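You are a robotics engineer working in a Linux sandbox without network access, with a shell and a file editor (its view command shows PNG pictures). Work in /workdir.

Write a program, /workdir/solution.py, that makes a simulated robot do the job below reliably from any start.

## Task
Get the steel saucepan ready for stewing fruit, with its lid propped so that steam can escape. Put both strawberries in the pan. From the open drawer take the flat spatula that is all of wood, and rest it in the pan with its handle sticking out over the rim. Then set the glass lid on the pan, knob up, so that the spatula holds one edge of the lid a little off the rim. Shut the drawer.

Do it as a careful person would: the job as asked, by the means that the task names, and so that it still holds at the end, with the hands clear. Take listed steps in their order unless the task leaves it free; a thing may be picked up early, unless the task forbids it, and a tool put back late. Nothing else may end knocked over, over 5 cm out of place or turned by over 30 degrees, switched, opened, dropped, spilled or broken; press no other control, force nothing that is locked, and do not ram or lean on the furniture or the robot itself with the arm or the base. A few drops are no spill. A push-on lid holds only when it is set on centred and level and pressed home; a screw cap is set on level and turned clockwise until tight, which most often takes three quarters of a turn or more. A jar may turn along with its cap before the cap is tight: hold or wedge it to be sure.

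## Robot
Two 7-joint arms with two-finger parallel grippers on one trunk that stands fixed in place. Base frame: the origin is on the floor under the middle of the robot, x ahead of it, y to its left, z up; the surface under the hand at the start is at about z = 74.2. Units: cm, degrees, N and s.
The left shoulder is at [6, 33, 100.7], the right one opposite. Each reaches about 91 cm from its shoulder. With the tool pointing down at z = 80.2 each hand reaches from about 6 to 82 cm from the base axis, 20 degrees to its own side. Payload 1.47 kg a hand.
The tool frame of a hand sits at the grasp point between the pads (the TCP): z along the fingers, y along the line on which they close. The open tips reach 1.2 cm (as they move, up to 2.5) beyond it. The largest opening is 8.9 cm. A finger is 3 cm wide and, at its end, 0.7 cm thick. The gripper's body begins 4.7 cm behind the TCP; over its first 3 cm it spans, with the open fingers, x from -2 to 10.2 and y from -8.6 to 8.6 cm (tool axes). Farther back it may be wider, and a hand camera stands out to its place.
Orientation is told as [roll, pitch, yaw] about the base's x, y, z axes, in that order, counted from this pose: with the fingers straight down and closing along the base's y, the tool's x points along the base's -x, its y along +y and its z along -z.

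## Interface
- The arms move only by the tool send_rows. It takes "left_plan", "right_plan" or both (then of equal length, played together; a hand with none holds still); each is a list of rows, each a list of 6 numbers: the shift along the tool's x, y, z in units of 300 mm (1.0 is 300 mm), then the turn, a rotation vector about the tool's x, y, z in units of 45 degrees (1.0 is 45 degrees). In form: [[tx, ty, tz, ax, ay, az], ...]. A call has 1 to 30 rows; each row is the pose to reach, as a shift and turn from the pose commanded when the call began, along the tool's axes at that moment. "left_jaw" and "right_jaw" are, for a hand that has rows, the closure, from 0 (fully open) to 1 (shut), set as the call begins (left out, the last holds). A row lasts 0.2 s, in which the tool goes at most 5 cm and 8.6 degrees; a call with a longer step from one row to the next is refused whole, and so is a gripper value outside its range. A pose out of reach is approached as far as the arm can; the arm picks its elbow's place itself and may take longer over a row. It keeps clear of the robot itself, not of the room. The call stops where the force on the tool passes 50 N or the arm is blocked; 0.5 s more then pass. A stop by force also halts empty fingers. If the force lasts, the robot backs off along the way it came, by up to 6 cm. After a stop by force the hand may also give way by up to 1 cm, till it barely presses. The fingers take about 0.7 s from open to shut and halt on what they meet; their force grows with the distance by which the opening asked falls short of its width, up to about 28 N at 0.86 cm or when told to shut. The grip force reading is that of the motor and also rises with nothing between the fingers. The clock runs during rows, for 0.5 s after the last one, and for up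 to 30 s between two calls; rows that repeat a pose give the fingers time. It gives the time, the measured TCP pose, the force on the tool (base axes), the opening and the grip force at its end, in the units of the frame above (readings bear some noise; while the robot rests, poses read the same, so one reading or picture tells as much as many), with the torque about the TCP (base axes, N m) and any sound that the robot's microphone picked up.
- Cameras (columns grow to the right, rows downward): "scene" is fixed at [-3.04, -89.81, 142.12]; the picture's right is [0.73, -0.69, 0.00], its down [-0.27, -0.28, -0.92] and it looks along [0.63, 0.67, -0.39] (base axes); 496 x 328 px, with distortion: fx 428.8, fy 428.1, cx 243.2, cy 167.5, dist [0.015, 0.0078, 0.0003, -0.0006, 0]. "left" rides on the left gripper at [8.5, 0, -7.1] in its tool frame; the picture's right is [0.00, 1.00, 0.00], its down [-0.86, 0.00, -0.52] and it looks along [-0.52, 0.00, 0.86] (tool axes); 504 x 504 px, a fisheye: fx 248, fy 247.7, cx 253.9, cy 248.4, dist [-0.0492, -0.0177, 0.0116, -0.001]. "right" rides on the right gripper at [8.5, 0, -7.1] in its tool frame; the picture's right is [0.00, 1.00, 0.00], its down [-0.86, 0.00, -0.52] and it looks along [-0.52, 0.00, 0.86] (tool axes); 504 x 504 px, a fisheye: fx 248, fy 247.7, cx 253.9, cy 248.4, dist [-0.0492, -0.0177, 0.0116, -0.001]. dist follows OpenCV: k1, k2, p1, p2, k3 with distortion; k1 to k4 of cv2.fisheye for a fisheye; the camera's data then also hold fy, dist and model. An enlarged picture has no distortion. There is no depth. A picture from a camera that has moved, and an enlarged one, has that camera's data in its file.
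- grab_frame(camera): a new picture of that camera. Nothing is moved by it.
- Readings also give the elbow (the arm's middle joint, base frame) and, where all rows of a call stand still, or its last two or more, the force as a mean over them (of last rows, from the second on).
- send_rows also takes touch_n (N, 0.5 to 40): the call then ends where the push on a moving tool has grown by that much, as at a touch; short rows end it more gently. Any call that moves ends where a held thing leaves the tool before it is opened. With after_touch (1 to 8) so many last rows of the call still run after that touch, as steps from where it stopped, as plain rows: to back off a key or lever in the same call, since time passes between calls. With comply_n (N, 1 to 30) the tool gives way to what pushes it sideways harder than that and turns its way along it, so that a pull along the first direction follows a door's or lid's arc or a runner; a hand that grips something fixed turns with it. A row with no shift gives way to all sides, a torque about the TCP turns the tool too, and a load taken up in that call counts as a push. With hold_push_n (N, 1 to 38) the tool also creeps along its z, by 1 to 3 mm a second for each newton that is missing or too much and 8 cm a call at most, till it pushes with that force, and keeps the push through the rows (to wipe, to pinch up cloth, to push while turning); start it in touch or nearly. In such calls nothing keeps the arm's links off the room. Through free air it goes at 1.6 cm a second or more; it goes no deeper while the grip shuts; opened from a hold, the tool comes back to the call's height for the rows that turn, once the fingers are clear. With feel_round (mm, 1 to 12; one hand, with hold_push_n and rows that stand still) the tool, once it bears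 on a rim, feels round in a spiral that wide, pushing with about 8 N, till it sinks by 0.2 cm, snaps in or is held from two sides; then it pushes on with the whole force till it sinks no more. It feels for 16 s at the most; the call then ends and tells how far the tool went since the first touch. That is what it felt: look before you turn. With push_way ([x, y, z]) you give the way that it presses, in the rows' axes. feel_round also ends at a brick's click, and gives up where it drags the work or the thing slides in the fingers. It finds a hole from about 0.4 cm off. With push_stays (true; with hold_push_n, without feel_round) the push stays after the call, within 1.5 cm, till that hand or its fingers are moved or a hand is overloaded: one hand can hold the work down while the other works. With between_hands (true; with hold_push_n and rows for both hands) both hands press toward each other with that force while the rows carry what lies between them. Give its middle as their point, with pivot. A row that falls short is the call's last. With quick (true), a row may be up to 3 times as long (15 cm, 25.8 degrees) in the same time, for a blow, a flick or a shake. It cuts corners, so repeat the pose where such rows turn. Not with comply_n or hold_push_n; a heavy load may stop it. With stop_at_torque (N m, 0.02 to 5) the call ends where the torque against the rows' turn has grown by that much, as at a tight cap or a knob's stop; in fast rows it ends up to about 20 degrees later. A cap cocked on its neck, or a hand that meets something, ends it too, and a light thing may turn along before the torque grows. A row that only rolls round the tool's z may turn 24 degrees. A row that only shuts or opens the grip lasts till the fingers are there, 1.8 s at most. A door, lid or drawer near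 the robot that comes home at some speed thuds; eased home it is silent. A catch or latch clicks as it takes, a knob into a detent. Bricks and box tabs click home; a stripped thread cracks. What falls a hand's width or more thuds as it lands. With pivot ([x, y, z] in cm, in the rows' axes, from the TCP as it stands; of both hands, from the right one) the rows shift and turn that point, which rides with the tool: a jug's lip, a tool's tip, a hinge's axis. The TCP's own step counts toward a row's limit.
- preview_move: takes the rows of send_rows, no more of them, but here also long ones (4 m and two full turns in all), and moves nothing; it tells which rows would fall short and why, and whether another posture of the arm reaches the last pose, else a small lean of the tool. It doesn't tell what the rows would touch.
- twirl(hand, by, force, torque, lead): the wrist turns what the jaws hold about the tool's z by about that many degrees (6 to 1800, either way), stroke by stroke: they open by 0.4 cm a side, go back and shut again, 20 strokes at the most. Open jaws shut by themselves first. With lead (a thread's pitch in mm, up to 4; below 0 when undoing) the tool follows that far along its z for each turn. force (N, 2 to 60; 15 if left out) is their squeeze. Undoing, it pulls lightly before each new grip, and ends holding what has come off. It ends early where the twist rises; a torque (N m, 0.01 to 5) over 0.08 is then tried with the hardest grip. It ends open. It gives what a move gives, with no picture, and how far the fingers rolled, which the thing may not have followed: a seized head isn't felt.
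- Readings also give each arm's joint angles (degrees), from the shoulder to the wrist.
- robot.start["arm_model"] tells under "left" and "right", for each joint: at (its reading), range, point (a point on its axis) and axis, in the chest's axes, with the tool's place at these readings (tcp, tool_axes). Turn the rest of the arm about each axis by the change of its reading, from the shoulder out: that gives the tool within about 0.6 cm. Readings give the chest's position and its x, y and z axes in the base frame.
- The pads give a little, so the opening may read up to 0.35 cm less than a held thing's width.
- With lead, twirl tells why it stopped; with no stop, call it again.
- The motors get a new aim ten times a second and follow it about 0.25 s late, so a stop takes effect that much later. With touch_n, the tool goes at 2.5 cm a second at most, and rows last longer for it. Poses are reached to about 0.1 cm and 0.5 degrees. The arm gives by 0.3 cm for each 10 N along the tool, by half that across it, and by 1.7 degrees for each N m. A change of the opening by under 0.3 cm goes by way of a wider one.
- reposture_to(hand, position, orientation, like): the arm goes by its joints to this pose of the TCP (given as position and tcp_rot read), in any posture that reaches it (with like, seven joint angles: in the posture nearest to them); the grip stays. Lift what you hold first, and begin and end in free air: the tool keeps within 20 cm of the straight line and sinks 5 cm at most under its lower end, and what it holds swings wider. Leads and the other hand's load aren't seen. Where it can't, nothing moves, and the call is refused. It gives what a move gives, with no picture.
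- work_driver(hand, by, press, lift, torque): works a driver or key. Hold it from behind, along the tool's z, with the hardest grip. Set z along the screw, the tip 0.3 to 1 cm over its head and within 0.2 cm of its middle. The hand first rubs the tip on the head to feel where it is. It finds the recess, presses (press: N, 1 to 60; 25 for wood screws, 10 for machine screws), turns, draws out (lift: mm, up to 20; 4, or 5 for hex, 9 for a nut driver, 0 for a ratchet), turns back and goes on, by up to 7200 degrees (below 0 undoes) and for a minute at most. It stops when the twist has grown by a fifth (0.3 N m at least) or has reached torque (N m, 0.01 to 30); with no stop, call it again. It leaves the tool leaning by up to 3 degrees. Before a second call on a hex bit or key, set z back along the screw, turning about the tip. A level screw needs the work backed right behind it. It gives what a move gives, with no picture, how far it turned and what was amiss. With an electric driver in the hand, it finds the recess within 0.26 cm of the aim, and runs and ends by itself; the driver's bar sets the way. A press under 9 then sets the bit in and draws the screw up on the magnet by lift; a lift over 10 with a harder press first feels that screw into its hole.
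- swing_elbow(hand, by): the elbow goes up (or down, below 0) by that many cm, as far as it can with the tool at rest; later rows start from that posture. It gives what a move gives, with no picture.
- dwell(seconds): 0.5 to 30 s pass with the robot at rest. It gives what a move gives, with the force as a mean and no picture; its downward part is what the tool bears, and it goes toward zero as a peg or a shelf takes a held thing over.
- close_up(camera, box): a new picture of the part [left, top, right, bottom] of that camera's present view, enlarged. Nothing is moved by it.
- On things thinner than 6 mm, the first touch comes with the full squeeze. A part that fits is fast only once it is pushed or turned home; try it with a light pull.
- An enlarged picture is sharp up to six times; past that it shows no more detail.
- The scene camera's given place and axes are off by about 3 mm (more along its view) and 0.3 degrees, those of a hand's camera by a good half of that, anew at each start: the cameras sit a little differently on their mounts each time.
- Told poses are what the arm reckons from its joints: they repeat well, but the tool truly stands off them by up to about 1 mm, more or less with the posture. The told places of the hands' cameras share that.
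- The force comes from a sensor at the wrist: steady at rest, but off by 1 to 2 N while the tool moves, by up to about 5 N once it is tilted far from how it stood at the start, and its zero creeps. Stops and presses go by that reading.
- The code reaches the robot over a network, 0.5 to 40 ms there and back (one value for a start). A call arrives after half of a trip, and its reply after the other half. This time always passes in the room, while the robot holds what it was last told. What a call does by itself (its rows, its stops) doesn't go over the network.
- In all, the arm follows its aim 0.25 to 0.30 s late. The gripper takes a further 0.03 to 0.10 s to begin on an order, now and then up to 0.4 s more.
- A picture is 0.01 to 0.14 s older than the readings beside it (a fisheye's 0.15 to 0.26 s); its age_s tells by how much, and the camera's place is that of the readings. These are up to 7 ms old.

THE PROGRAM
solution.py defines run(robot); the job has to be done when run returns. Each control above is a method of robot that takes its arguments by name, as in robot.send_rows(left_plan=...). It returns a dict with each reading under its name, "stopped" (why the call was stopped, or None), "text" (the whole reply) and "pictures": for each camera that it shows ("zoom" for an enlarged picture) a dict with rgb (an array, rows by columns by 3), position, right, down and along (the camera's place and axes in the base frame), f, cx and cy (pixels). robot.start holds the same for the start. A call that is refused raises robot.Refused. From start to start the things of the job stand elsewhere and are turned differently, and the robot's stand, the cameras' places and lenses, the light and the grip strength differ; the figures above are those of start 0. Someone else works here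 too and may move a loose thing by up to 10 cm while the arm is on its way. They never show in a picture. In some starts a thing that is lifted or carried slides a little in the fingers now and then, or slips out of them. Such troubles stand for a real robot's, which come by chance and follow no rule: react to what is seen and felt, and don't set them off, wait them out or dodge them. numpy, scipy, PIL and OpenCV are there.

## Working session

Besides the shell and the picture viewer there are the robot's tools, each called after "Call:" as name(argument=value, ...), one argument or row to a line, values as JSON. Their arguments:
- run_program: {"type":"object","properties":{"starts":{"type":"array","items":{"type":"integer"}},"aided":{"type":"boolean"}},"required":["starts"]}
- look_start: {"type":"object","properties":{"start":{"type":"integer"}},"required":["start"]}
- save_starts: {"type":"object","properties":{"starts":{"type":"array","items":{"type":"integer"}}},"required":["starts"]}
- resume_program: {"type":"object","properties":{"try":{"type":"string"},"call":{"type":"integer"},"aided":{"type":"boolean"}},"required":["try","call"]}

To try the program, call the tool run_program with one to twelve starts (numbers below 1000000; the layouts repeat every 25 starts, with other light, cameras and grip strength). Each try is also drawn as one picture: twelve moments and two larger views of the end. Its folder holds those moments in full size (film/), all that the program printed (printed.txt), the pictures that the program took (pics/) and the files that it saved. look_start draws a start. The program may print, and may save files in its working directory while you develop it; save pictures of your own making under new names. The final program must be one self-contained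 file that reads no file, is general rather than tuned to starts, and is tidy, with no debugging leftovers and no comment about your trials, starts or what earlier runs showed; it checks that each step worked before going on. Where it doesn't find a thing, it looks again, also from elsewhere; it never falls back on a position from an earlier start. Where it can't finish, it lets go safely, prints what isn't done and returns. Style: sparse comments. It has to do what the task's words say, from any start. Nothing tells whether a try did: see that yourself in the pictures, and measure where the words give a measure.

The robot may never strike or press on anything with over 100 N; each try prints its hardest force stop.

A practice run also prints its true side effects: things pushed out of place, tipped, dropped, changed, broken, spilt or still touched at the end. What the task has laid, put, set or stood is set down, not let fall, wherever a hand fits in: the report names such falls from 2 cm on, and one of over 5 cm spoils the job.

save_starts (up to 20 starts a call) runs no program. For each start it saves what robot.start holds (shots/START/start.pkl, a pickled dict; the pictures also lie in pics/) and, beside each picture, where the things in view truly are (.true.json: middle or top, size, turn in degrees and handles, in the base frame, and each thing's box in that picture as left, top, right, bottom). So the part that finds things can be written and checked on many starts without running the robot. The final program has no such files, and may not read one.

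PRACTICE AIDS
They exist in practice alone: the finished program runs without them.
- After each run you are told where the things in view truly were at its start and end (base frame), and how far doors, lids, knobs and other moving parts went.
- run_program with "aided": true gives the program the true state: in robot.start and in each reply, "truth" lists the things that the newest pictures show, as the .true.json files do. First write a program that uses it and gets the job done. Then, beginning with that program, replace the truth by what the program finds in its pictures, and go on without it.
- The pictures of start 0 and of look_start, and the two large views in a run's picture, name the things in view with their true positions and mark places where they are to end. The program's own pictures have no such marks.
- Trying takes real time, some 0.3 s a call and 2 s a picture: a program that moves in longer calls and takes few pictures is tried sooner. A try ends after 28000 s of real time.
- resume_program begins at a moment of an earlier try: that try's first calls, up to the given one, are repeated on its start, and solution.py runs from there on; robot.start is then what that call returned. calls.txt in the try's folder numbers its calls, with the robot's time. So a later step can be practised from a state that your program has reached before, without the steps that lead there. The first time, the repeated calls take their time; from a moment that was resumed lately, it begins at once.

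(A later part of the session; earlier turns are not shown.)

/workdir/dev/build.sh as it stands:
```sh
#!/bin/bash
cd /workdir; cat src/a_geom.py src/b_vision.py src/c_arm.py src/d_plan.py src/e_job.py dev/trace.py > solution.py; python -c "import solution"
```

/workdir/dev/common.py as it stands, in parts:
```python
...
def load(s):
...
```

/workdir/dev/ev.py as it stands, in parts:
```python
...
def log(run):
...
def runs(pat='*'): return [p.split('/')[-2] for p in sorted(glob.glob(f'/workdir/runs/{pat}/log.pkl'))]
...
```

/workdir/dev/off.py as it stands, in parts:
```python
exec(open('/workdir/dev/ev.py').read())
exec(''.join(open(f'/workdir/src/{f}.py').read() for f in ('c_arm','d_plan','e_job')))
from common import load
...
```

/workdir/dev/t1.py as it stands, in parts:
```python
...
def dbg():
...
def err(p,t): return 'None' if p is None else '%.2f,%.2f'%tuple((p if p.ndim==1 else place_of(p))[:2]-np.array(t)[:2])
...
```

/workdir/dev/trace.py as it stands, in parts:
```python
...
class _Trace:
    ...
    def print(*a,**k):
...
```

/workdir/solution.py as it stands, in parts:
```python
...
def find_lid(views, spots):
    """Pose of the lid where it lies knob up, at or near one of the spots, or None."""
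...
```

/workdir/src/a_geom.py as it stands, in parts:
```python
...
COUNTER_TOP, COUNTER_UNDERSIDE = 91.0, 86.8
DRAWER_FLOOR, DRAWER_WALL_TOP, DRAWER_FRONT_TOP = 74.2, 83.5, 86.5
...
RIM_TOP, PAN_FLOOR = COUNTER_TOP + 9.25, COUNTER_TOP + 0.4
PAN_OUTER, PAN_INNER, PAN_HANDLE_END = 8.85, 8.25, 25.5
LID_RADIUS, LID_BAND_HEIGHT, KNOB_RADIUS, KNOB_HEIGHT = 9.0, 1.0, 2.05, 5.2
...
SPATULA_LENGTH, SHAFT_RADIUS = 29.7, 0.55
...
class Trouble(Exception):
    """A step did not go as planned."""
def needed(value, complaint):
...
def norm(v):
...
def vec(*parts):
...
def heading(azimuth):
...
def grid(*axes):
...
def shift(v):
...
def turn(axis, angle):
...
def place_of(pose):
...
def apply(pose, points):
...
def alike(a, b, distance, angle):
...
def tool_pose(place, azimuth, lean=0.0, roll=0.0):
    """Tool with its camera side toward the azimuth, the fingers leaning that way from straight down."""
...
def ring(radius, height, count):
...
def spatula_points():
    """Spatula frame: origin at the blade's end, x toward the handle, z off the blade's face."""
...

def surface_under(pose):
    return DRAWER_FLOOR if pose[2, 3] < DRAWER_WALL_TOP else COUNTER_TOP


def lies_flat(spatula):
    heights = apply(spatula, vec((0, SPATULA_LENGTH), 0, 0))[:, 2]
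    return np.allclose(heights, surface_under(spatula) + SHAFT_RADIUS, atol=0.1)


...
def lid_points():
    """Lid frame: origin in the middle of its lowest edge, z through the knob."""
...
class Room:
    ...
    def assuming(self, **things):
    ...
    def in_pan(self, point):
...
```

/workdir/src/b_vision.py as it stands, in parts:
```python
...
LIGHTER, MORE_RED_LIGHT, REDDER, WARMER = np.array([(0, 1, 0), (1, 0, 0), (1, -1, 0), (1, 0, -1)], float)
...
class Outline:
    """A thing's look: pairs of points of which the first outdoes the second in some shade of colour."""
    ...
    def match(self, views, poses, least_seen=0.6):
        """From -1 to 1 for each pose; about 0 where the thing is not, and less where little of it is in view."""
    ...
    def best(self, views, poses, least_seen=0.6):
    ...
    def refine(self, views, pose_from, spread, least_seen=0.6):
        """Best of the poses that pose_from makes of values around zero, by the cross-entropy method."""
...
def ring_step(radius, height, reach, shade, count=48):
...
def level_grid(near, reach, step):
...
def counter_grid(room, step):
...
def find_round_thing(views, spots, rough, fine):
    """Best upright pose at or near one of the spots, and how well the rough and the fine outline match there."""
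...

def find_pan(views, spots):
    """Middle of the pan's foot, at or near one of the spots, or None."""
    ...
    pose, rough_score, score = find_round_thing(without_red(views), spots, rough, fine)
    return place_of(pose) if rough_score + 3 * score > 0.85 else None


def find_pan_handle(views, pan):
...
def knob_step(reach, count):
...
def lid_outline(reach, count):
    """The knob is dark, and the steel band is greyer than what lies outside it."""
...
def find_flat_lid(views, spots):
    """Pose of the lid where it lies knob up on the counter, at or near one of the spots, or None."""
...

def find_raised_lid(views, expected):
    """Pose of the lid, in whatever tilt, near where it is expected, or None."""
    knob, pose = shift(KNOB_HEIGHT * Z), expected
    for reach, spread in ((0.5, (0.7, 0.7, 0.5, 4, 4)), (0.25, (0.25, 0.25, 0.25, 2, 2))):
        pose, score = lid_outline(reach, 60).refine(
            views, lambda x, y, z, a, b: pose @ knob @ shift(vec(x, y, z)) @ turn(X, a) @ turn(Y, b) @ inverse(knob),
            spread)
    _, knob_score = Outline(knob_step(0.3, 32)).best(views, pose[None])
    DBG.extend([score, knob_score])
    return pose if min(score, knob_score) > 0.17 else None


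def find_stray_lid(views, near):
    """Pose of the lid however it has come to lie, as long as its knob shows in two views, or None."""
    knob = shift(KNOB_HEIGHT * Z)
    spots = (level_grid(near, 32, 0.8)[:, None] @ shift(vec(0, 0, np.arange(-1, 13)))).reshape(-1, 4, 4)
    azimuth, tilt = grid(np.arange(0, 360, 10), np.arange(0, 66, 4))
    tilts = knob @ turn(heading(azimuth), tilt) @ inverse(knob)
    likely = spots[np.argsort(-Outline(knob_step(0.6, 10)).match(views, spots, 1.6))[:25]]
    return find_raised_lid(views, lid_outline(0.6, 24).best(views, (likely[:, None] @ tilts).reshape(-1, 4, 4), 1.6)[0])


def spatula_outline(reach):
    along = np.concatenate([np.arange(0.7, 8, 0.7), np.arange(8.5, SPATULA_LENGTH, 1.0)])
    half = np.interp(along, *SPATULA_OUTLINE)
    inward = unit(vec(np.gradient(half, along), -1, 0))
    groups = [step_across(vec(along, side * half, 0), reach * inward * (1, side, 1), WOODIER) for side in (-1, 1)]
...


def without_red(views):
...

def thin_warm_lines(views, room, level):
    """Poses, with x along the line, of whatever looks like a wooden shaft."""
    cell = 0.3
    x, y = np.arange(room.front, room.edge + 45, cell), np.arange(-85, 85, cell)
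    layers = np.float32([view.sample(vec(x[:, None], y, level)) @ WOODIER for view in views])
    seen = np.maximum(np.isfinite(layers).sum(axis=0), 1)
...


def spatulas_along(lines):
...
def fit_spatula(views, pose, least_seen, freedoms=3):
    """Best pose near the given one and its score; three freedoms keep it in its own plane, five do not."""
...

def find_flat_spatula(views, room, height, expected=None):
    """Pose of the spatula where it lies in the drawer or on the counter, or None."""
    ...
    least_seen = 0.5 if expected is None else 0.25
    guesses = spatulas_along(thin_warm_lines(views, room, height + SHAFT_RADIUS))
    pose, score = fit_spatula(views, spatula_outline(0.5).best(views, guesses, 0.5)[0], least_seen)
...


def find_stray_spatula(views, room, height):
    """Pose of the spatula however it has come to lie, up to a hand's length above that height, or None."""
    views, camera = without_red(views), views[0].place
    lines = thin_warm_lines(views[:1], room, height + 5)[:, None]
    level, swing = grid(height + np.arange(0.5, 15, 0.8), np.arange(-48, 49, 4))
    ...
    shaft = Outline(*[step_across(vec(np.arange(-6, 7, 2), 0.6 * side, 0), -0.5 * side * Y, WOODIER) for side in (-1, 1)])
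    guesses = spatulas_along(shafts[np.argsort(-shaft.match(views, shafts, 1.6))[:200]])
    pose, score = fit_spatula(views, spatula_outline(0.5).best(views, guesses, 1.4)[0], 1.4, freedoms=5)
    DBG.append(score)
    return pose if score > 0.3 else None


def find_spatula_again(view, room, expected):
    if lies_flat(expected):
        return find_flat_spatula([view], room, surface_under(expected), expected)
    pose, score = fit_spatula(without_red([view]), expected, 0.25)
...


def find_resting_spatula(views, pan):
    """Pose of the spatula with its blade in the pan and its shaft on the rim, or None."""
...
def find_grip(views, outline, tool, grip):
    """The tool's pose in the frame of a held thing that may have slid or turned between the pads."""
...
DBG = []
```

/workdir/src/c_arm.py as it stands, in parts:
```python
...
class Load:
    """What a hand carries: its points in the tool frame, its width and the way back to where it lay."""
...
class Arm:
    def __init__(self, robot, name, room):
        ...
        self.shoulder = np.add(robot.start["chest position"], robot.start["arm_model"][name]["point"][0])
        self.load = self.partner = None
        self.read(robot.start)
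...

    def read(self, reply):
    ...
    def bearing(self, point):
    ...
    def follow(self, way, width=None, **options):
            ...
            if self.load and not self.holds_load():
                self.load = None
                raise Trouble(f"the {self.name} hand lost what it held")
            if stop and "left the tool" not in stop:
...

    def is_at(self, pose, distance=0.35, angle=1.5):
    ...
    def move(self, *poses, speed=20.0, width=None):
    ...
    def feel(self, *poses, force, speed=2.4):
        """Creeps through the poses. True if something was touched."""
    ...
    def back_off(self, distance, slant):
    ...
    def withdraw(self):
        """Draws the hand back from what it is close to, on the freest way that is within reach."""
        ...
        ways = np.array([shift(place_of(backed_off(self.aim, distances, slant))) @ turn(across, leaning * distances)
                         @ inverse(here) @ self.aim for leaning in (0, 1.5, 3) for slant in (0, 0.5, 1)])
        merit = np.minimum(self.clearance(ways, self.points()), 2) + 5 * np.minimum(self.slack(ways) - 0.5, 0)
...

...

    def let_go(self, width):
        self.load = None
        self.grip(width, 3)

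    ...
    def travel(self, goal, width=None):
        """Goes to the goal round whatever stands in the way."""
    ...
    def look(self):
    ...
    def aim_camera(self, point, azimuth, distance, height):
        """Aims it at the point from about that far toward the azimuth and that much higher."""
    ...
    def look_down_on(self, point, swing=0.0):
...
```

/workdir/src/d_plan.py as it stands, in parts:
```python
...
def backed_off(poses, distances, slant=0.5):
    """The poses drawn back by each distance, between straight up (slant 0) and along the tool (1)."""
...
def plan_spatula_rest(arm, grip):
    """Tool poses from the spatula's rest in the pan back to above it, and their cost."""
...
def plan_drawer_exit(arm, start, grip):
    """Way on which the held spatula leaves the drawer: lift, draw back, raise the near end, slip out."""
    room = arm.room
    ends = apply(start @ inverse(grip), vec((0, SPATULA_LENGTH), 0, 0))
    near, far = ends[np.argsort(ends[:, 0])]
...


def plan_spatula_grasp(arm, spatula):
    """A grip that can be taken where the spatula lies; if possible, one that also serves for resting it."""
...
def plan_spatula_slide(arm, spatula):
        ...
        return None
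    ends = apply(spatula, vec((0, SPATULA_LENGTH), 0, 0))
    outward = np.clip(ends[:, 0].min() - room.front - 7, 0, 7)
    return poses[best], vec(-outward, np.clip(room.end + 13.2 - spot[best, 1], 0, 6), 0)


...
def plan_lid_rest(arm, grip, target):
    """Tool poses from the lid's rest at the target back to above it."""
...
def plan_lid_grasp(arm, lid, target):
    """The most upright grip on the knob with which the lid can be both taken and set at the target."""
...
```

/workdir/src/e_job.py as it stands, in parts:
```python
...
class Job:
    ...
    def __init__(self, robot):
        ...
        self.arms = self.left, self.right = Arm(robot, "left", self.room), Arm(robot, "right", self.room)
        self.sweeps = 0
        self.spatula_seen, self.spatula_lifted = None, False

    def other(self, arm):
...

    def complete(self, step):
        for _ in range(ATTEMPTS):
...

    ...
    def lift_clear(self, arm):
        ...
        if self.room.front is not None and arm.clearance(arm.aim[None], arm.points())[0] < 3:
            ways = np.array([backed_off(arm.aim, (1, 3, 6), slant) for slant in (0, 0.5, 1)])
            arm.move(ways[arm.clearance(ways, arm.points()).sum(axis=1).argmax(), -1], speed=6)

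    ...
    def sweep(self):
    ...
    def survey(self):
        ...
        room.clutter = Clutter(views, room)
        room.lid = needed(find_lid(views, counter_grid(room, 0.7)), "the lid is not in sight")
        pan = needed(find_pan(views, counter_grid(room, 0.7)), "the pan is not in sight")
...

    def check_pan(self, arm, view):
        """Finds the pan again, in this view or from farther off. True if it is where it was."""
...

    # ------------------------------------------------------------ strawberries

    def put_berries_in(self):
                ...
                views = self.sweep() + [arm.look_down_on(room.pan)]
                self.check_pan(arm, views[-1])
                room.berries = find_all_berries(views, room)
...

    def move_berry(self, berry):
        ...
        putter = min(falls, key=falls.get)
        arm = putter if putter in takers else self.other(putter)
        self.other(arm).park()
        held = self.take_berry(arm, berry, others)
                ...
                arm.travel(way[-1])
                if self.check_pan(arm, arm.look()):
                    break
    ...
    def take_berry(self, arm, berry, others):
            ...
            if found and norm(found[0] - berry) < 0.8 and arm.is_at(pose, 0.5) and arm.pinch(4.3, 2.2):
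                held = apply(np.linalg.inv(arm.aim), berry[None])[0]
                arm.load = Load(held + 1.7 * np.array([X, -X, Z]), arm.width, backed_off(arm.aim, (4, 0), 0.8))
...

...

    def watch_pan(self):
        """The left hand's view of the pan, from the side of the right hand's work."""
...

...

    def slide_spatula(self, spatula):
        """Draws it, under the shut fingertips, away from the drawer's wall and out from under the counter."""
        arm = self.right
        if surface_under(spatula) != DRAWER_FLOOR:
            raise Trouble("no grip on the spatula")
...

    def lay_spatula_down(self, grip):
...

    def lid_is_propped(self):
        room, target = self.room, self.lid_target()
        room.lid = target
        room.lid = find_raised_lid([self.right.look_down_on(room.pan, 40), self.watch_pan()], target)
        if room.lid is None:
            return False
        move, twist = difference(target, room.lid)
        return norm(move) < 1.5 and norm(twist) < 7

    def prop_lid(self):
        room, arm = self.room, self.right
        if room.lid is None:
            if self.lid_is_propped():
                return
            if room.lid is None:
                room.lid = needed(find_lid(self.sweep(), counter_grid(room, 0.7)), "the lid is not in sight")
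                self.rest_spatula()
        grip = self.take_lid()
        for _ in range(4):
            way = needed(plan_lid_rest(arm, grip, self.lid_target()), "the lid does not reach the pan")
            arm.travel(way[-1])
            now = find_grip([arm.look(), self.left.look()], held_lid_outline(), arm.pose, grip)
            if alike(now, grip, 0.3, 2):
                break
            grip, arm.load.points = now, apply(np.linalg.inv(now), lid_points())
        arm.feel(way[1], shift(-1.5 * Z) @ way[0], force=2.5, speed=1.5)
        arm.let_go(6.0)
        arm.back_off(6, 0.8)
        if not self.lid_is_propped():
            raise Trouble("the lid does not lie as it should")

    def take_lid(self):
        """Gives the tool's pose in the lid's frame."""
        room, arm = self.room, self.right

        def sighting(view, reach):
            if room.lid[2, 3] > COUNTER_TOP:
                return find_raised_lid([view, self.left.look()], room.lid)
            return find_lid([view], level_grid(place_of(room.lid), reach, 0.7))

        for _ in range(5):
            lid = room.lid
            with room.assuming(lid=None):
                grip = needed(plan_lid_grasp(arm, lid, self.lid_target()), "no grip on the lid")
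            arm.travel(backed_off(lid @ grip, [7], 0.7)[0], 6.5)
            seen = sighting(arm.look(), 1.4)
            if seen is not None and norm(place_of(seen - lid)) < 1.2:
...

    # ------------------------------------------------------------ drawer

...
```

```bash
cd /workdir; cat > dev/ed.py <<'E'
def sub(s,a,b):
    assert a in s,a
    return s.replace(a,b)
def cut(s,a,b,new):
    i=s.index(a); j=s.index(b,i); return s[:i]+new+s[j:]
def rd(n): return open('/workdir/src/'+n+'.py').read()
def wr(n,s): open('/workdir/src/'+n+'.py','w').write(s)
E
python - <<'E'
exec(open('/workdir/dev/ed.py').read())
s=rd('c_arm')
s=sub(s,"self.load = self.partner = None","self.partner = self.load = self.load_left_at = None")
s=sub(s,'''                self.load = None
                raise Trouble(f"the {self.name} hand lost''','''                self.unload()
                raise Trouble(f"the {self.name} hand lost''')
s=sub(s,'''    def let_go(self, width):
        self.load = None
''','''    def unload(self):
        if self.load:
            self.load_left_at = apply(self.pose, self.load.points).mean(axis=0)
        self.load = None

    def let_go(self, width):
        self.unload()
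''')
wr('c_arm',s)

s=rd('e_job').replace("np.linalg.inv(","inverse(")
s=cut(s,"        self.sweeps = 0\n","    def complete",'''        self.left.partner, self.right.partner = self.right, self.left
        self.sweeps = 0
        self.spatula_lifted = False

''')
s=s.replace("self.other(arm)","arm.partner").replace("self.other(putter)","putter.partner")
s=cut(s,"            ways = np.array([backed_off(arm.aim, (1, 3, 6)","    # ---","            arm.withdraw()\n\n")
s=sub(s,"needed(find_lid(views, counter_grid","needed(find_flat_lid(views, counter_grid")
s=cut(s,"    def check_pan","    # ------------------------------------------------------------ strawb",'''    def pan_stays(self, view, look_again, tolerance):
        """Finds the pan anew, if need be from elsewhere. False if it is not where it was thought to be."""
        room, views = self.room, []
        pan = find_pan([view], level_grid(room.pan, 1.4, 0.7))
        for swing in (40, -40, 0):
            if pan is None or len(views) < 2 and norm(pan - room.pan) > 1.3:
                views.append(look_again(swing))
                pan = find_pan(views, level_grid(room.pan, 14, 0.7))
        moved = needed(pan, "the pan is not in sight") - room.pan
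        if norm(moved) < tolerance:
            return True
        if norm(moved) > 1.3:
            room.pan_handle = needed(find_pan_handle(views, pan), "the pan's handle is not in sight")
            room.berries = [berry + moved * room.in_pan(berry) for berry in room.berries]
        room.pan = pan
        return False

''')
s=sub(s,"self.check_pan(arm, views[-1])","self.pan_stays(views[-1], partial(arm.look_down_on, room.pan), 0)")
s=sub(s,"if self.check_pan(arm, arm.look()):","if self.pan_stays(arm.look(), partial(arm.look_down_on, room.pan), 0.3):")
s=cut(s,"    def watch_pan","    def slide_spatula",'''    def post_watch(self, swing=0.0):
        """Aims the left hand's camera at the pan, from the side of the right hand's work."""
        pan = self.room.pan
        self.left.aim_camera(pan + 9 * Z, self.right.bearing(pan) + 90 + swing / 2, 33, 25)

    def watch_pan(self, swing=0.0):
        self.post_watch(swing)
        return self.left.look()

    def look_for_spatula(self, spot, fallen):
        """One view serves while it lies flat; after a fall it takes three."""
        room, arm = self.room, self.right
        height, views = COUNTER_TOP if spot[0] >= room.edge else DRAWER_FLOOR, []
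        for side in (0, 1, -1) if fallen else (0,):
            if height == COUNTER_TOP:
                views.append(arm.look_down_on(spot, 90 * side))
            else:
                place = vec(room.edge - 17 + 5 * abs(side), spot[1] + 8 * side, COUNTER_TOP + 10 + 4 * fallen)
                arm.travel(tool_pose(place, 0, 12 - 12 * abs(side)), 2.6)
                views.append(arm.look())
        flat = find_flat_spatula(views, room, height)
        stray = find_stray_spatula(views, room, height) if fallen else None
        return flat if stray is None or flat is not None and alike(flat, stray, 1.2, 3) else stray

    def locate_spatula(self, near, fallen):
        """Looks where it was last, then along the drawer and along the counter."""
        room = self.room
        spots = [vec(room.edge + depth, room.end + beside, 0)
                 for depth, beside in ((-9, 13), (-9, 33), (-9, 53), (12, 13), (12, -12), (12, 38))]
        if near is not None:
            spots = [near] + sorted(spots, key=lambda spot: norm((spot - near)[:2]))
        for spot in spots:
            with suppress(Trouble):
                return needed(self.look_for_spatula(spot, fallen), "not there")
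        raise Trouble("the spatula is not in sight")

    def spatula_rests(self):
        room, arm = self.room, self.right
        views = [arm.look_down_on(room.pan, 40), self.watch_pan()]
        self.pan_stays(views[0], partial(arm.look_down_on, room.pan), 0)
        room.spatula = find_resting_spatula(views, room.pan)
        return room.spatula is not None

    def rest_spatula(self):
        room, arm = self.room, self.right
        fallen = self.spatula_lifted
        if fallen and self.spatula_rests():
            return
        self.post_watch()
        spatula = self.locate_spatula(arm.load_left_at if fallen else None, fallen)
        for _ in range(3):
            grip = self.take_spatula(spatula, fallen)
            way, cost = plan_spatula_rest(arm, grip)
            if cost < 10 or way is not None and surface_under(spatula) == COUNTER_TOP:
                break
            self.lay_spatula_down(grip)
            spatula, fallen = self.locate_spatula(arm.load_left_at, False), False
        else:
            raise Trouble("no grip on the spatula reaches the pan")
        for _ in range(4):
            arm.travel(way[-1])
            views = [arm.look(), self.left.look()]
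            before, grip = grip, find_grip(without_red(views), spatula_outline(0.45), arm.pose, grip)
            arm.load.points = apply(inverse(grip), spatula_points())
            if self.pan_stays(views[1], self.watch_pan, 0.9) and alike(before, grip, 0.7, 2):
                break
            way = needed(plan_spatula_rest(arm, grip)[0], "the spatula no longer reaches the pan")
        arm.travel(way[-1])
        arm.move(way[2], speed=7)
        arm.feel(way[1], shift(-1.5 * Z) @ way[0], force=1.5, speed=1.5)
        if not arm.is_at(way[0], 3.0, 10):
            raise Trouble("something is in the spatula's way")
        arm.let_go(3.0)
        room.spatula = arm.aim @ inverse(grip)
        arm.withdraw()
        if not self.spatula_rests():
            raise Trouble("the spatula does not rest in the pan")

    def take_spatula(self, spatula, fallen):
        """Gives the tool's pose in the spatula's frame."""
        for _ in range(6):
            grip = plan_spatula_grasp(self.right, spatula)
            if grip is None:
                self.slide_spatula(spatula)
            elif (gripped := self.close_on_spatula(spatula, grip)) is not None:
                return self.lift_spatula(gripped)
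            spatula = self.locate_spatula(middle_of(spatula, self.room), fallen)
        raise Trouble("the spatula could not be gripped")

    def close_on_spatula(self, spatula, grip):
        """Gives the pose in which it is gripped, or None if it is not where it was seen."""
        room, arm = self.room, self.right

        def sighting():
            now = find_spatula_again(arm.look(), room, spatula)
            return now if now is not None and alike(now @ grip, spatula @ grip, 1.2, 4) else None

        with room.assuming(spatula=spatula):
            arm.travel(backed_off(spatula @ grip, [7], 0.6)[0], 2.6)
        spatula = sighting()
        if spatula is None:
            return None
        deepest, near, high, hover = backed_off(spatula @ grip, (-0.6, 1.2, 5, 7), 0.6)
        if not arm.feel(high, near, force=2.5) and arm.feel(deepest, force=2.5, speed=1.2):
            arm.move(shift(0.08 * Z) @ arm.aim)
        if arm.is_at(spatula @ grip, 0.75) and sighting() is not None:
            arm.grip(0, 2)
            if 0.8 < arm.width < 2.2:
                return spatula
            arm.grip(2.6)
        arm.move(hover, speed=8)
        return None

    def lift_spatula(self, spatula):
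        arm = self.right
        grip = inverse(spatula) @ arm.aim
        if surface_under(spatula) == DRAWER_FLOOR:
            way = needed(plan_drawer_exit(arm, arm.aim, grip), "no way out of the drawer")
        else:
            way = list(backed_off(arm.aim, [4], 0.3))
        arm.load = Load(apply(inverse(grip), spatula_points()), arm.width, way[::-1] + [arm.aim])
        self.spatula_lifted = True
        arm.move(*way, speed=9)
        return grip

''')
s=sub(s,"self.locate_spatula(middle_of(spatula, self.room), fallen)","self.locate_spatula(place_of(spatula @ shift(SPATULA_LENGTH / 2 * X)), fallen)")
s=sub(s,"height, views = COUNTER_TOP if spot[0] >= room.edge else DRAWER_FLOOR, []","height = COUNTER_TOP if spot[0] > room.edge and spot[2] > COUNTER_UNDERSIDE else DRAWER_FLOOR\n        views = []")
s=sub(s,"vec(room.edge + depth, room.end + beside, 0)","vec(room.edge + depth, room.end + beside, COUNTER_TOP)")
s=sub(s,"if surface_under(spatula) != DRAWER_FLOOR:","if surface_under(spatula) != DRAWER_FLOOR or not lies_flat(spatula):")
s=sub(s,'''        self.spatula_seen = pose @ inverse(grip)
''','')
s=cut(s,"    def lid_is_propped","    # ------------------------------------------------------------ drawer",'''    def lid_is_propped(self):
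        room, target = self.room, self.lid_target()
        with room.assuming(lid=target):
            views = [self.right.look_down_on(room.pan, 40), self.watch_pan()]
        room.lid, spatula = find_raised_lid(views, target), find_resting_spatula(views, room.pan)
        if room.lid is None or spatula is None:
            return False
        room.spatula = spatula
        return alike(room.lid, self.lid_target(), 1.3, 7)

    def locate_lid(self, near):
        room, arm = self.room, self.right
        for spot in (near, room.pan, near - 20 * Y):
            views = [arm.look_down_on(spot, swing) for swing in (70, -70)]
            lid = find_flat_lid(views, level_grid(spot, 32, 0.7))
            if lid is not None or (lid := find_stray_lid(views, spot)) is not None:
                return lid
        return needed(find_flat_lid(self.sweep(), counter_grid(room, 0.7)), "the lid is not in sight")

    def prop_lid(self):
        room, arm = self.room, self.right
        if room.lid is None:
            if self.lid_is_propped():
                return
            room.lid = self.locate_lid(arm.load_left_at)
            if not room.in_pan(place_of(room.lid)):
                room.spatula = None
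        if room.spatula is None:
            self.rest_spatula()
        self.post_watch()
        grip = self.take_lid()
        for _ in range(4):
            way = needed(plan_lid_rest(arm, grip, self.lid_target()), "the lid does not reach the pan")
            arm.travel(way[-1])
            views = [arm.look(), self.left.look()]
            before, grip = grip, find_grip(views, lid_outline(0.25, 60), arm.pose, grip)
            arm.load.points = apply(inverse(grip), lid_points())
            if not self.pan_stays(views[1], self.watch_pan, 1.3):
                raise Trouble("the pan has been moved")
            if alike(before, grip, 0.3, 2):
                break
        arm.feel(way[1], shift(-1.5 * Z) @ way[0], force=2.5, speed=1.5)
        if not arm.is_at(way[0], 2.0):
            raise Trouble("something is in the lid's way")
        arm.let_go(6.0)
        room.lid = arm.aim @ inverse(grip)
        arm.withdraw()
        if not self.lid_is_propped():
            raise Trouble("the lid does not lie as it should")

    def take_lid(self):
        """Gives the tool's pose in the lid's frame."""
        room, arm = self.room, self.right

        def lid_stays(tolerance):
            if room.lid[2, 3] == COUNTER_TOP:
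                seen = find_flat_lid([arm.look()], level_grid(place_of(room.lid), 1.4, 0.7))
            else:
                seen = find_raised_lid([arm.look(), self.left.look()], room.lid)
            if seen is None or not alike(seen @ grip, room.lid @ grip, tolerance, 8):
                return False
            room.lid = seen
            return True

        for _ in range(4):
            with room.assuming(lid=None):
                target = self.lid_target()
            grip = needed(plan_lid_grasp(arm, room.lid, target), "no grip on the lid")
            arm.travel(backed_off(room.lid @ grip, [7], 0.7)[0], 6.5)
            if lid_stays(1.2):
                high, pose, hover = backed_off(room.lid @ grip, (5, 0, 7), 0.7)
                arm.feel(high, pose, force=3)
                if arm.is_at(pose, 0.5) and lid_stays(0.7):
                    arm.grip(0, 2)
                    if abs(arm.width - 2 * KNOB_RADIUS) < 0.5:
                        grip, room.lid = inverse(room.lid) @ pose, None
                        arm.load = Load(apply(inverse(grip), lid_points()), arm.width, backed_off(pose, (3, 0), 0))
                        arm.back_off(3, 0)
                        return grip
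                    arm.grip(6.5)
                arm.move(hover, speed=8)
            room.lid = self.locate_lid(place_of(room.lid))
        raise Trouble("the lid could not be gripped")

''')
s=sub(s,'''            with room.assuming(lid=None):
                target = self.lid_target()
            grip = needed(plan_lid_grasp(arm, room.lid, target), "no grip on the lid")
''','''            lid = room.lid
            with room.assuming(lid=None):
                grip = needed(plan_lid_grasp(arm, lid, self.lid_target()), "no grip on the lid")
''')
wr('e_job',s)
s=rd('a_geom')
s=sub(s,'''def surface_under(pose):
    return DRAWER_FLOOR if pose[2, 3] < DRAWER_WALL_TOP else COUNTER_TOP


def lies_flat(spatula):
    heights = apply(spatula, vec((0, SPATULA_LENGTH), 0, 0))[:, 2]
    return np.allclose(heights, surface_under(spatula) + SHAFT_RADIUS, atol=0.1)
''','''def ends_of(spatula):
    return apply(spatula, vec((0, SPATULA_LENGTH), 0, 0))


def surface_under(spatula):
    return DRAWER_FLOOR if ends_of(spatula)[:, 2].min() < COUNTER_UNDERSIDE else COUNTER_TOP


def lies_flat(spatula):
    return np.allclose(ends_of(spatula)[:, 2], surface_under(spatula) + SHAFT_RADIUS, atol=0.1)
''')
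wr('a_geom',s)
s=rd('d_plan')
s=sub(s,"apply(start @ inverse(grip), vec((0, SPATULA_LENGTH), 0, 0))","ends_of(start @ inverse(grip))")
s=sub(s,'''    ends = apply(spatula, vec((0, SPATULA_LENGTH), 0, 0))
    outward = np.clip(ends[:, 0]''','''    outward = np.clip(ends_of(spatula)[:, 0]''')
wr('d_plan',s)
E
dev/build.sh
cat > dev/t3.py <<'E'
exec(open('/workdir/dev/off.py').read()); exec(open('/workdir/dev/t1.py').read().split("if __name__")[0].split('\n',1)[1])
def e3(p,c,k): return 'None' if p is None else str(np.round(apply(p,k[None])[0]-c,1))
for run in runs('022*'):
    L=log(run); o=[run]
    S=[e for e in L if 'survey/sweep' in e.who]; r=S[0].room
    o+=['lid',err(find_flat_lid([e.view for e in S],counter_grid(r,.7)),S[0].T['saucepan lid']['centre']),dbg()[:21]]
    S=[e for e in L if 'lid_is_propped' in e.who][:2]
    if S:
        r=S[0].room; V=[e.view for e in S]; T=S[-1].T; t=time.time()
        o+=['straylid',e3(find_stray_lid(V,r.pan),T['saucepan lid']['centre'],2.9*Z),dbg(),'%.1fs'%(time.time()-t)]
        o+=['rest',e3(find_resting_spatula(V,r.pan),T['wooden spatula']['centre'],14.85*X),dbg()]
    for w in ('rest_spatula/look','prop_lid/look'):
      for e in [e for e in L if e.who==w and e.cam=='left'][:1]: o+=['pan',err(find_pan([e.view],level_grid(r.pan,1.4,.7)),r.pan),dbg()]
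    S=[e for e in L if 'spatula_rests' in e.who][:2]
    if S:
        V=[e.view for e in S]; T=S[-1].T; t=time.time()
        o+=['straysp',e3(find_stray_spatula(V,r,COUNTER_TOP),T['wooden spatula']['centre'],14.85*X),dbg(),'%.1fs'%(time.time()-t)]
    print(*o)
E
timeout 500 python dev/t3.py
```

```text
022_start0 lid 0.05,0.09 (0.40 0.26 0.11 0.05  straylid [ 0.  -0.  -0.1] (0.32 0.28) 0.7s rest [ 0.2 -0.6  0.2] (0.47) pan 0.59,-0.31 (0.29 0.25) pan 0.63,-0.18 (0.42 0.25) straysp [36.4 32.3 30. ] (0.42) 1.0s
022_start10 lid 0.52,0.16 (0.37 0.25 0.09 0.04  straylid None (0.15 0.20) 0.7s rest [-0.3 -0.1  0.2] (0.60) pan 0.17,0.09 (0.25 0.25) straysp [-0.2  0.1  0.1] (0.62) 1.0s
022_start11 lid 0.30,-0.18 (0.42 0.26 0.11 0.05  straylid [ 0.  -0.1 -0.2] (0.25 0.30) 0.7s rest [-0.  -0.3  0.1] (0.49) pan None (0.12 0.13) pan None (0.20 0.13) straysp [-0.1 -0.2 -0. ] (0.62) 1.0s
022_start12 lid 0.17,0.33 (0.37 0.24 0.12 0.07  straylid [-0.2  0.3 -0.2] (0.28 0.32) 0.7s rest [-0.2  0.1  0.1] (0.46) pan 0.30,-0.01 (0.33 0.28) pan 0.23,0.02 (0.44 0.26) straysp [ 0.  -0.  -0.1] (0.57) 1.0s
022_start17 lid 0.02,0.25 (0.40 0.26 0.11 0.04  pan 0.07,-0.18 (0.35 0.29) straysp [37.  62.3 14.7] (0.58) 0.9s
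022_start3 lid -0.19,0.05 (0.45 0.28 0.10 0.04  straylid [-31.6  -3.9   0.2] (0.26 0.42) 0.6s rest [-0.3 -0.4  0.3] (0.42) pan 0.16,-0.44 (0.22 0.28) pan 0.11,-0.45 (0.36 0.29) straysp [-0.5 -0.7  0.3] (0.53) 1.0s
022_start4 lid 0.28,0.05 (0.42 0.28 0.11 0.06  straylid [ 0.1 -0.  -0.3] (0.31 0.34) 0.7s rest [-0.2 -0.2  0.1] (0.45) pan 0.32,0.17 (0.29 0.30) pan 0.29,0.19 (0.39 0.30) straysp [ 0.  -0.2 -0. ] (0.60) 0.9s
022_start5 lid -0.13,0.11 (0.42 0.28 0.10 0.05  straylid None (0.14 0.19) 0.7s rest [-0.2 -0.2  0.2] (0.48) pan None (0.20 0.16) pan None (0.25 0.16) straysp [-0.1  0.   0.3] (0.62) 1.0s
022_start6 lid 0.24,0.15 (0.42 0.26 0.11 0.05  straylid [-0.1  0.1  0.1] (0.25 0.34) 0.6s rest [-0.1 -0.3  0.2] (0.48) pan None (0.22 0.15) pan None (0.26 0.14) straysp [11.9 42.4  7.7] (0.50) 0.9s
022_start7 lid 0.29,-0.11 (0.40 0.29 0.09 0.04  straylid [ 0.3 -0.1  0.2] (0.35 0.34) 0.6s rest [ 0.2 -0.4  0.1] (0.49) pan 0.63,-0.36 (0.35 0.34) pan 0.60,-0.28 (0.39 0.30) straysp [-0.1 -0.5  0.8] (0.63) 0.9s
022_start8 lid 0.33,0.12 (0.42 0.28 0.09 0.04  straylid [ 0.   0.1 -0.3] (0.30 0.31) 0.6s rest [-0.2 -0.2  0.1] (0.48) pan 0.19,0.25 (0.27 0.20) pan 0.13,0.28 (0.37 0.19) straysp [ 0.1 -0.2 -0.1] (0.62) 0.9s
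022_start9 lid 0.40,0.14 (0.41 0.26 0.11 0.05  straylid [ 0.1 -0.1 -0.3] (0.29 0.36) 0.7s rest [ 0.  -0.4  0.2] (0.60) pan 0.19,-0.11 (0.46 0.32) straysp [ 0.1 -0.4 -0.1] (0.59) 1.0s
```

```bash
cd /workdir; cat > dev/t3.py <<'E'
exec(open('/workdir/dev/off.py').read())
rim = RIM_TOP - COUNTER_TOP - 0.1
C={}
for run in runs('022*'):
    L=log(run)
    for w,cam in (('rest_spatula/look','left'),('prop_lid/look','left'),('put_berries_in/move_berry/look',None),('rest_spatula/spatula_rests/look_down_on/look_at/look',None)):
        for e in [e for e in L if e.who==w and cam in(None,e.cam)][:1]: C.setdefault(w,[]).append((without_red([e.view]),e.room.pan))
rnd=np.random.default_rng(0)
for name,rs,fs in (('old',MORE_RED_LIGHT/.25,(MORE_RED_LIGHT+WARMER)/.5),('b',(WARMER+.3*MORE_RED_LIGHT)/.2,(WARMER+.3*MORE_RED_LIGHT)/.2),('c',WARMER/.15,WARMER/.1)):
    rough = Outline(ring_step(PAN_OUTER, rim, 0.6, rs, 24),(ring(1.5, rim, 12), ring(7.6, rim, 12), LIGHTER / 0.2),*[(ring(10, rim, 12), ring(radius, rim, 12), WARMER / 0.1) for radius in (3, 7)])
    fine = Outline(ring_step(PAN_OUTER, rim, 0.16, fs, 72))
    for w,cs in C.items():
        T=[];F=[]
        for V,p in cs:
            q,a,b=find_round_thing(V,level_grid(p,1.4,.7),rough,fine); T.append((a,b,norm(place_of(q)-p)))
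            for d in (2.5,4,6,9):
                c=p+d*heading(rnd.uniform(0,360)); q,a,b=find_round_thing(V,level_grid(c,1.4,.7),rough,fine)
                if norm(place_of(q)-c)<1.6: F.append((a,b))
        T=np.array(T); print(name,w[:22],'true min',T.min(0)[:2],'mean',T.mean(0),'maxerr %.2f'%T[:,2].max(),'false',len(F),np.max(F,0) if F else '')
E
timeout 500 python dev/t3.py
```

```text
old rest_spatula/look true min [0.12 0.13] mean [0.28 0.24 0.43] maxerr 0.82 false 11 [0.22 0.1 ]
old prop_lid/look true min [0.2  0.13] mean [0.34 0.22 0.47] maxerr 0.69 false 7 [0.2  0.06]
old put_berries_in/move_be true min [0.4  0.25] mean [0.52 0.39 0.35] maxerr 0.77 false 16 [0.27 0.12]
old rest_spatula/spatula_r true min [0.28 0.32] mean [0.43 0.37 0.29] maxerr 0.43 false 15 [0.34 0.08]
b rest_spatula/look true min [0.11 0.14] mean [0.26 0.26 0.36] maxerr 0.86 false 9 [0.17 0.08]
b prop_lid/look true min [0.19 0.14] mean [0.32 0.22 0.48] maxerr 0.90 false 7 [0.14 0.07]
b put_berries_in/move_be true min [0.35 0.22] mean [0.5  0.42 0.32] maxerr 0.56 false 9 [0.29 0.17]
b rest_spatula/spatula_r true min [0.25 0.31] mean [0.42 0.4  0.25] maxerr 0.41 false 10 [0.34 0.1 ]
c rest_spatula/look true min [0.06 0.21] mean [0.24 0.27 0.45] maxerr 1.31 false 13 [0.27 0.12]
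c prop_lid/look true min [0.19 0.21] mean [0.3  0.25 0.73] maxerr 1.06 false 12 [0.26 0.17]
c put_berries_in/move_be true min [0.24 0.23] mean [0.45 0.41 0.34] maxerr 0.58 false 17 [0.22 0.14]
c rest_spatula/spatula_r true min [0.18 0.22] mean [0.39 0.4  0.35] maxerr 0.78 false 12 [0.36 0.16]
```

```bash
cd /workdir; python - <<'E'
exec(open('/workdir/dev/ed.py').read())
s=rd('b_vision')
s=sub(s,'def find_pan(views, spots):','def find_pan(views, spots, least=0.85):')
s=sub(s,"rough_score + 3 * score > 0.85","rough_score + 3 * score > least")
s=cut(s,"def find_raised_lid","def spatula_outline",'''def find_raised_lid(views, expected):
    """Pose of the lid, in whatever tilt, near where it is expected, or None. It takes two views."""
    knob, pose = shift(KNOB_HEIGHT * Z), expected

    def changed(x, y, z, roll, pitch):
        return pose @ knob @ shift(vec(x, y, z)) @ turn(X, roll) @ turn(Y, pitch) @ inverse(knob)

    for reach, spread in ((0.5, (0.7, 0.7, 0.5, 4, 4)), (0.25, (0.25, 0.25, 0.25, 2, 2))):
        pose, score = lid_outline(reach, 60).refine(views, changed, spread, 1.3)
    _, knob_score = Outline(knob_step(0.3, 32)).best(views, pose[None], 1.3)
    DBG.extend([score, knob_score])
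    return pose if min(score, knob_score) > 0.18 else None


def find_stray_lid(views, near):
    """Pose of the lid however it has come to lie, as long as its knob shows, or None."""
    knob = shift(KNOB_HEIGHT * Z)
    spots = (level_grid(near, 18, 0.8)[:, None] @ shift(vec(0, 0, np.arange(-1, 13)))).reshape(-1, 4, 4)
    azimuth, tilt = grid(np.arange(0, 360, 15), np.arange(2, 66, 5))
    tilts = knob @ turn(heading(azimuth), tilt) @ inverse(knob)
    likely = spots[np.argsort(-Outline(knob_step(0.6, 12)).match(views, spots, len(views)))[:120]]
    pose, _ = lid_outline(0.6, 24).best(views, (likely[:, None] @ tilts).reshape(-1, 4, 4), len(views))
    return find_raised_lid(views, pose)


''')
s=sub(s,'''def thin_warm_lines(views, room, level):
    """Poses, with x along the line, of whatever looks like a wooden shaft."""
    cell = 0.3
    x, y = np.arange(room.front, room.edge + 45, cell), np.arange(-85, 85, cell)
''','''def wooden_lines(views, near, level):
    """Poses, with x along the line, of whatever looks like a wooden shaft."""
    cell = 0.3
    x, y = (middle + np.arange(-28, 28, cell) for middle in near[:2])
''')
s=sub(s,"thin_warm_lines(views, room, height + SHAFT_RADIUS)","wooden_lines(views, near, height + SHAFT_RADIUS)")
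s=sub(s,"def find_flat_spatula(views, room, height, expected=None):","def find_flat_spatula(views, room, near, height, expected=None):")
s=sub(s,"find_flat_spatula([view], room, surface_under(expected), expected)","find_flat_spatula([view], room, ends_of(expected).mean(axis=0), surface_under(expected), expected)")
s=sub(s,"def find_stray_spatula(views, room, height):","def find_stray_spatula(views, near, height):")
s=sub(s,"thin_warm_lines(views[:1], room, height + 5)","wooden_lines(views[:1], near, height + 5)")
s=sub(s,'''    guesses = spatulas_along(shafts[np.argsort(-shaft.match(views, shafts, 1.6))[:200]])
    pose, score = fit_spatula(views, spatula_outline(0.5).best(views, guesses, 1.4)[0], 1.4, freedoms=5)
    DBG.append(score)
    return pose if score > 0.3 else None
''','''    likely = np.argsort(-shaft.match(views, shafts, len(views)).reshape(len(lines), -1))[:, :8]
    guesses = spatulas_along(shafts[(likely + len(level) * np.arange(len(lines))[:, None]).ravel()])
    scores = spatula_outline(0.5).match(views, guesses, len(views))
    scores -= abs(ends_of(guesses)[..., 2].min(axis=1) - height - 5) > 7
    pose, score = fit_spatula(views, guesses[scores.argmax()], 0.8 * len(views), freedoms=5)
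    DBG.append(score)
    return pose if score > 0.35 else None
''')
wr('b_vision',s)
s=rd('e_job')
s=sub(s,"find_flat_spatula(views, room, height)","find_flat_spatula(views, room, spot, height)")
s=sub(s,"find_stray_spatula(views, room, height)","find_stray_spatula(views, spot, height)")
s=sub(s,"pan = find_pan([view], level_grid(room.pan, 1.4, 0.7))","pan = find_pan([view], level_grid(room.pan, 10.5, 0.7), least=0.35)")
s=sub(s,"for swing in (70, -70)]","for swing in (0, 90, -90)]")
wr('e_job',s)
E
cat > dev/t3.py <<'E'
exec(open('/workdir/dev/off.py').read()); exec(open('/workdir/dev/t1.py').read().split("if __name__")[0].split('\n',1)[1])
def e3(p,c,k): return 'None' if p is None else str(np.round(apply(p,k[None])[0]-c,1))
for run in runs('022*'):
    L=log(run); o=[run]; r=L[5].room
    S=[e for e in L if 'lid_is_propped' in e.who][:2]
    if S:
        r=S[0].room; V=[e.view for e in S]; T=S[-1].T; t=time.time()
        o+=['straylid',e3(find_stray_lid(V,r.pan),T['saucepan lid']['centre'],2.9*Z),dbg(),'%.1fs'%(time.time()-t)]
    for w in ('rest_spatula/look','prop_lid/look','put_berries_in/move_berry/look'):
      for e in [e for e in L if e.who==w and e.cam=='left'][:1]: o+=['pan',err(find_pan([e.view],level_grid(r.pan,10.5,.7),.35),r.pan),np.array(DBG[::2])+2*np.array(DBG[1::2])]; dbg()
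    S=[e for e in L if 'spatula_rests' in e.who][:2]
    if S:
        V=[e.view for e in S]; T=S[-1].T; t=time.time()
        o+=['straysp',e3(find_stray_spatula(V,r.pan,COUNTER_TOP),T['wooden spatula']['centre'],14.85*X),dbg()]
    print(*o)
E
timeout 500 python dev/t3.py
```

```text
022_start0 straylid [ 0.  -0.  -0.1] (0.33 0.28) 0.6s pan 0.59,-0.31 [0.78 0.43 0.34] pan 0.63,-0.18 [0.92 0.51 0.2 ] pan 0.49,-0.08 [1.35 0.49 0.23] straysp [36.4 32.4 30. ] (0.42)
022_start10 straylid None (0.15 0.20) 0.6s pan 0.17,0.09 [0.75 0.3  0.29] pan -0.44,-0.11 [0.9  0.38 0.32] straysp [-0.2  0.1  0.1] (0.62)
022_start11 straylid [ 0.  -0.1 -0.2] (0.25 0.30) 0.6s pan -8.35,-4.74 [0.38 0.31 0.31] pan 4.84,-6.56 [0.53 0.41 0.46] pan -0.21,0.10 [1.45 0.35 0.29] straysp [-0.1 -0.1  0. ] (0.62)
022_start12 straylid [-0.3  0.4 -0.3] (0.28 0.30) 0.6s pan 0.30,-0.01 [0.88 0.39 0.35] pan 0.23,0.02 [0.96 0.43 0.27] pan -0.31,0.22 [0.97 0.36 0.28] straysp [ 0.  -0.  -0.1] (0.57)
022_start17 pan 0.07,-0.18 [0.94 0.23 0.26] pan -0.56,-0.22 [1.09 0.3  0.21] straysp None (0.33)
022_start3 straylid [-0.2 -0.2 -0.1] (0.30 0.27) 0.6s pan 0.16,-0.44 [0.36 0.47 0.78] pan 0.11,-0.45 [0.94 0.42 0.33] pan -0.06,-0.26 [1.6  0.34 0.29] straysp [-0.5 -0.7  0.3] (0.54)
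022_start4 straylid [ 0.1 -0.  -0.3] (0.31 0.34) 0.6s pan 0.32,0.17 [0.89 0.4  0.4 ] pan 0.29,0.19 [0.98 0.41 0.36] pan 0.16,0.76 [1.2  0.43 0.23] straysp [19.8 25.2  0.2] (0.53)
022_start5 straylid [-0.   0.   0.1] (0.27 0.30) 0.6s pan -4.25,5.56 [0.49 0.39 0.48] pan 0.19,-0.15 [0.49 0.57 0.23] pan 0.13,-0.06 [1.4  0.46 0.31] straysp [12.7 18.4  3.2] (0.50)
022_start6 straylid [-0.1  0.1  0.1] (0.25 0.34) 0.6s pan -0.81,0.16 [0.41 0.52 0.39] pan -0.68,0.09 [0.49 0.54 0.38] pan 0.14,0.03 [1.29 0.32 0.31] straysp [17.6 39.5  8. ] (0.44)
022_start7 straylid [ 0.3 -0.1  0.2] (0.35 0.34) 0.6s pan 0.63,-0.36 [1.02 0.37 0.44] pan 0.60,-0.28 [1.   0.23 0.29] pan 0.27,-0.19 [1.34 0.35 0.4 ] straysp [ 0.1 -0.3  0.6] (0.61)
022_start8 straylid [ 0.   0.1 -0.3] (0.30 0.31) 0.6s pan 0.19,0.25 [0.67 0.31 0.38] pan 0.13,0.28 [0.75 0.57 0.34] pan -0.04,0.30 [1.51 0.48 0.31] straysp [ 0.  -0.2 -0.1] (0.57)
022_start9 straylid [ 4.6 19.8  6.5] (0.25 0.24) 0.6s pan 0.19,-0.11 [1.1  0.45 0.44] straysp [ 0.1 -0.4 -0.1] (0.59)
```

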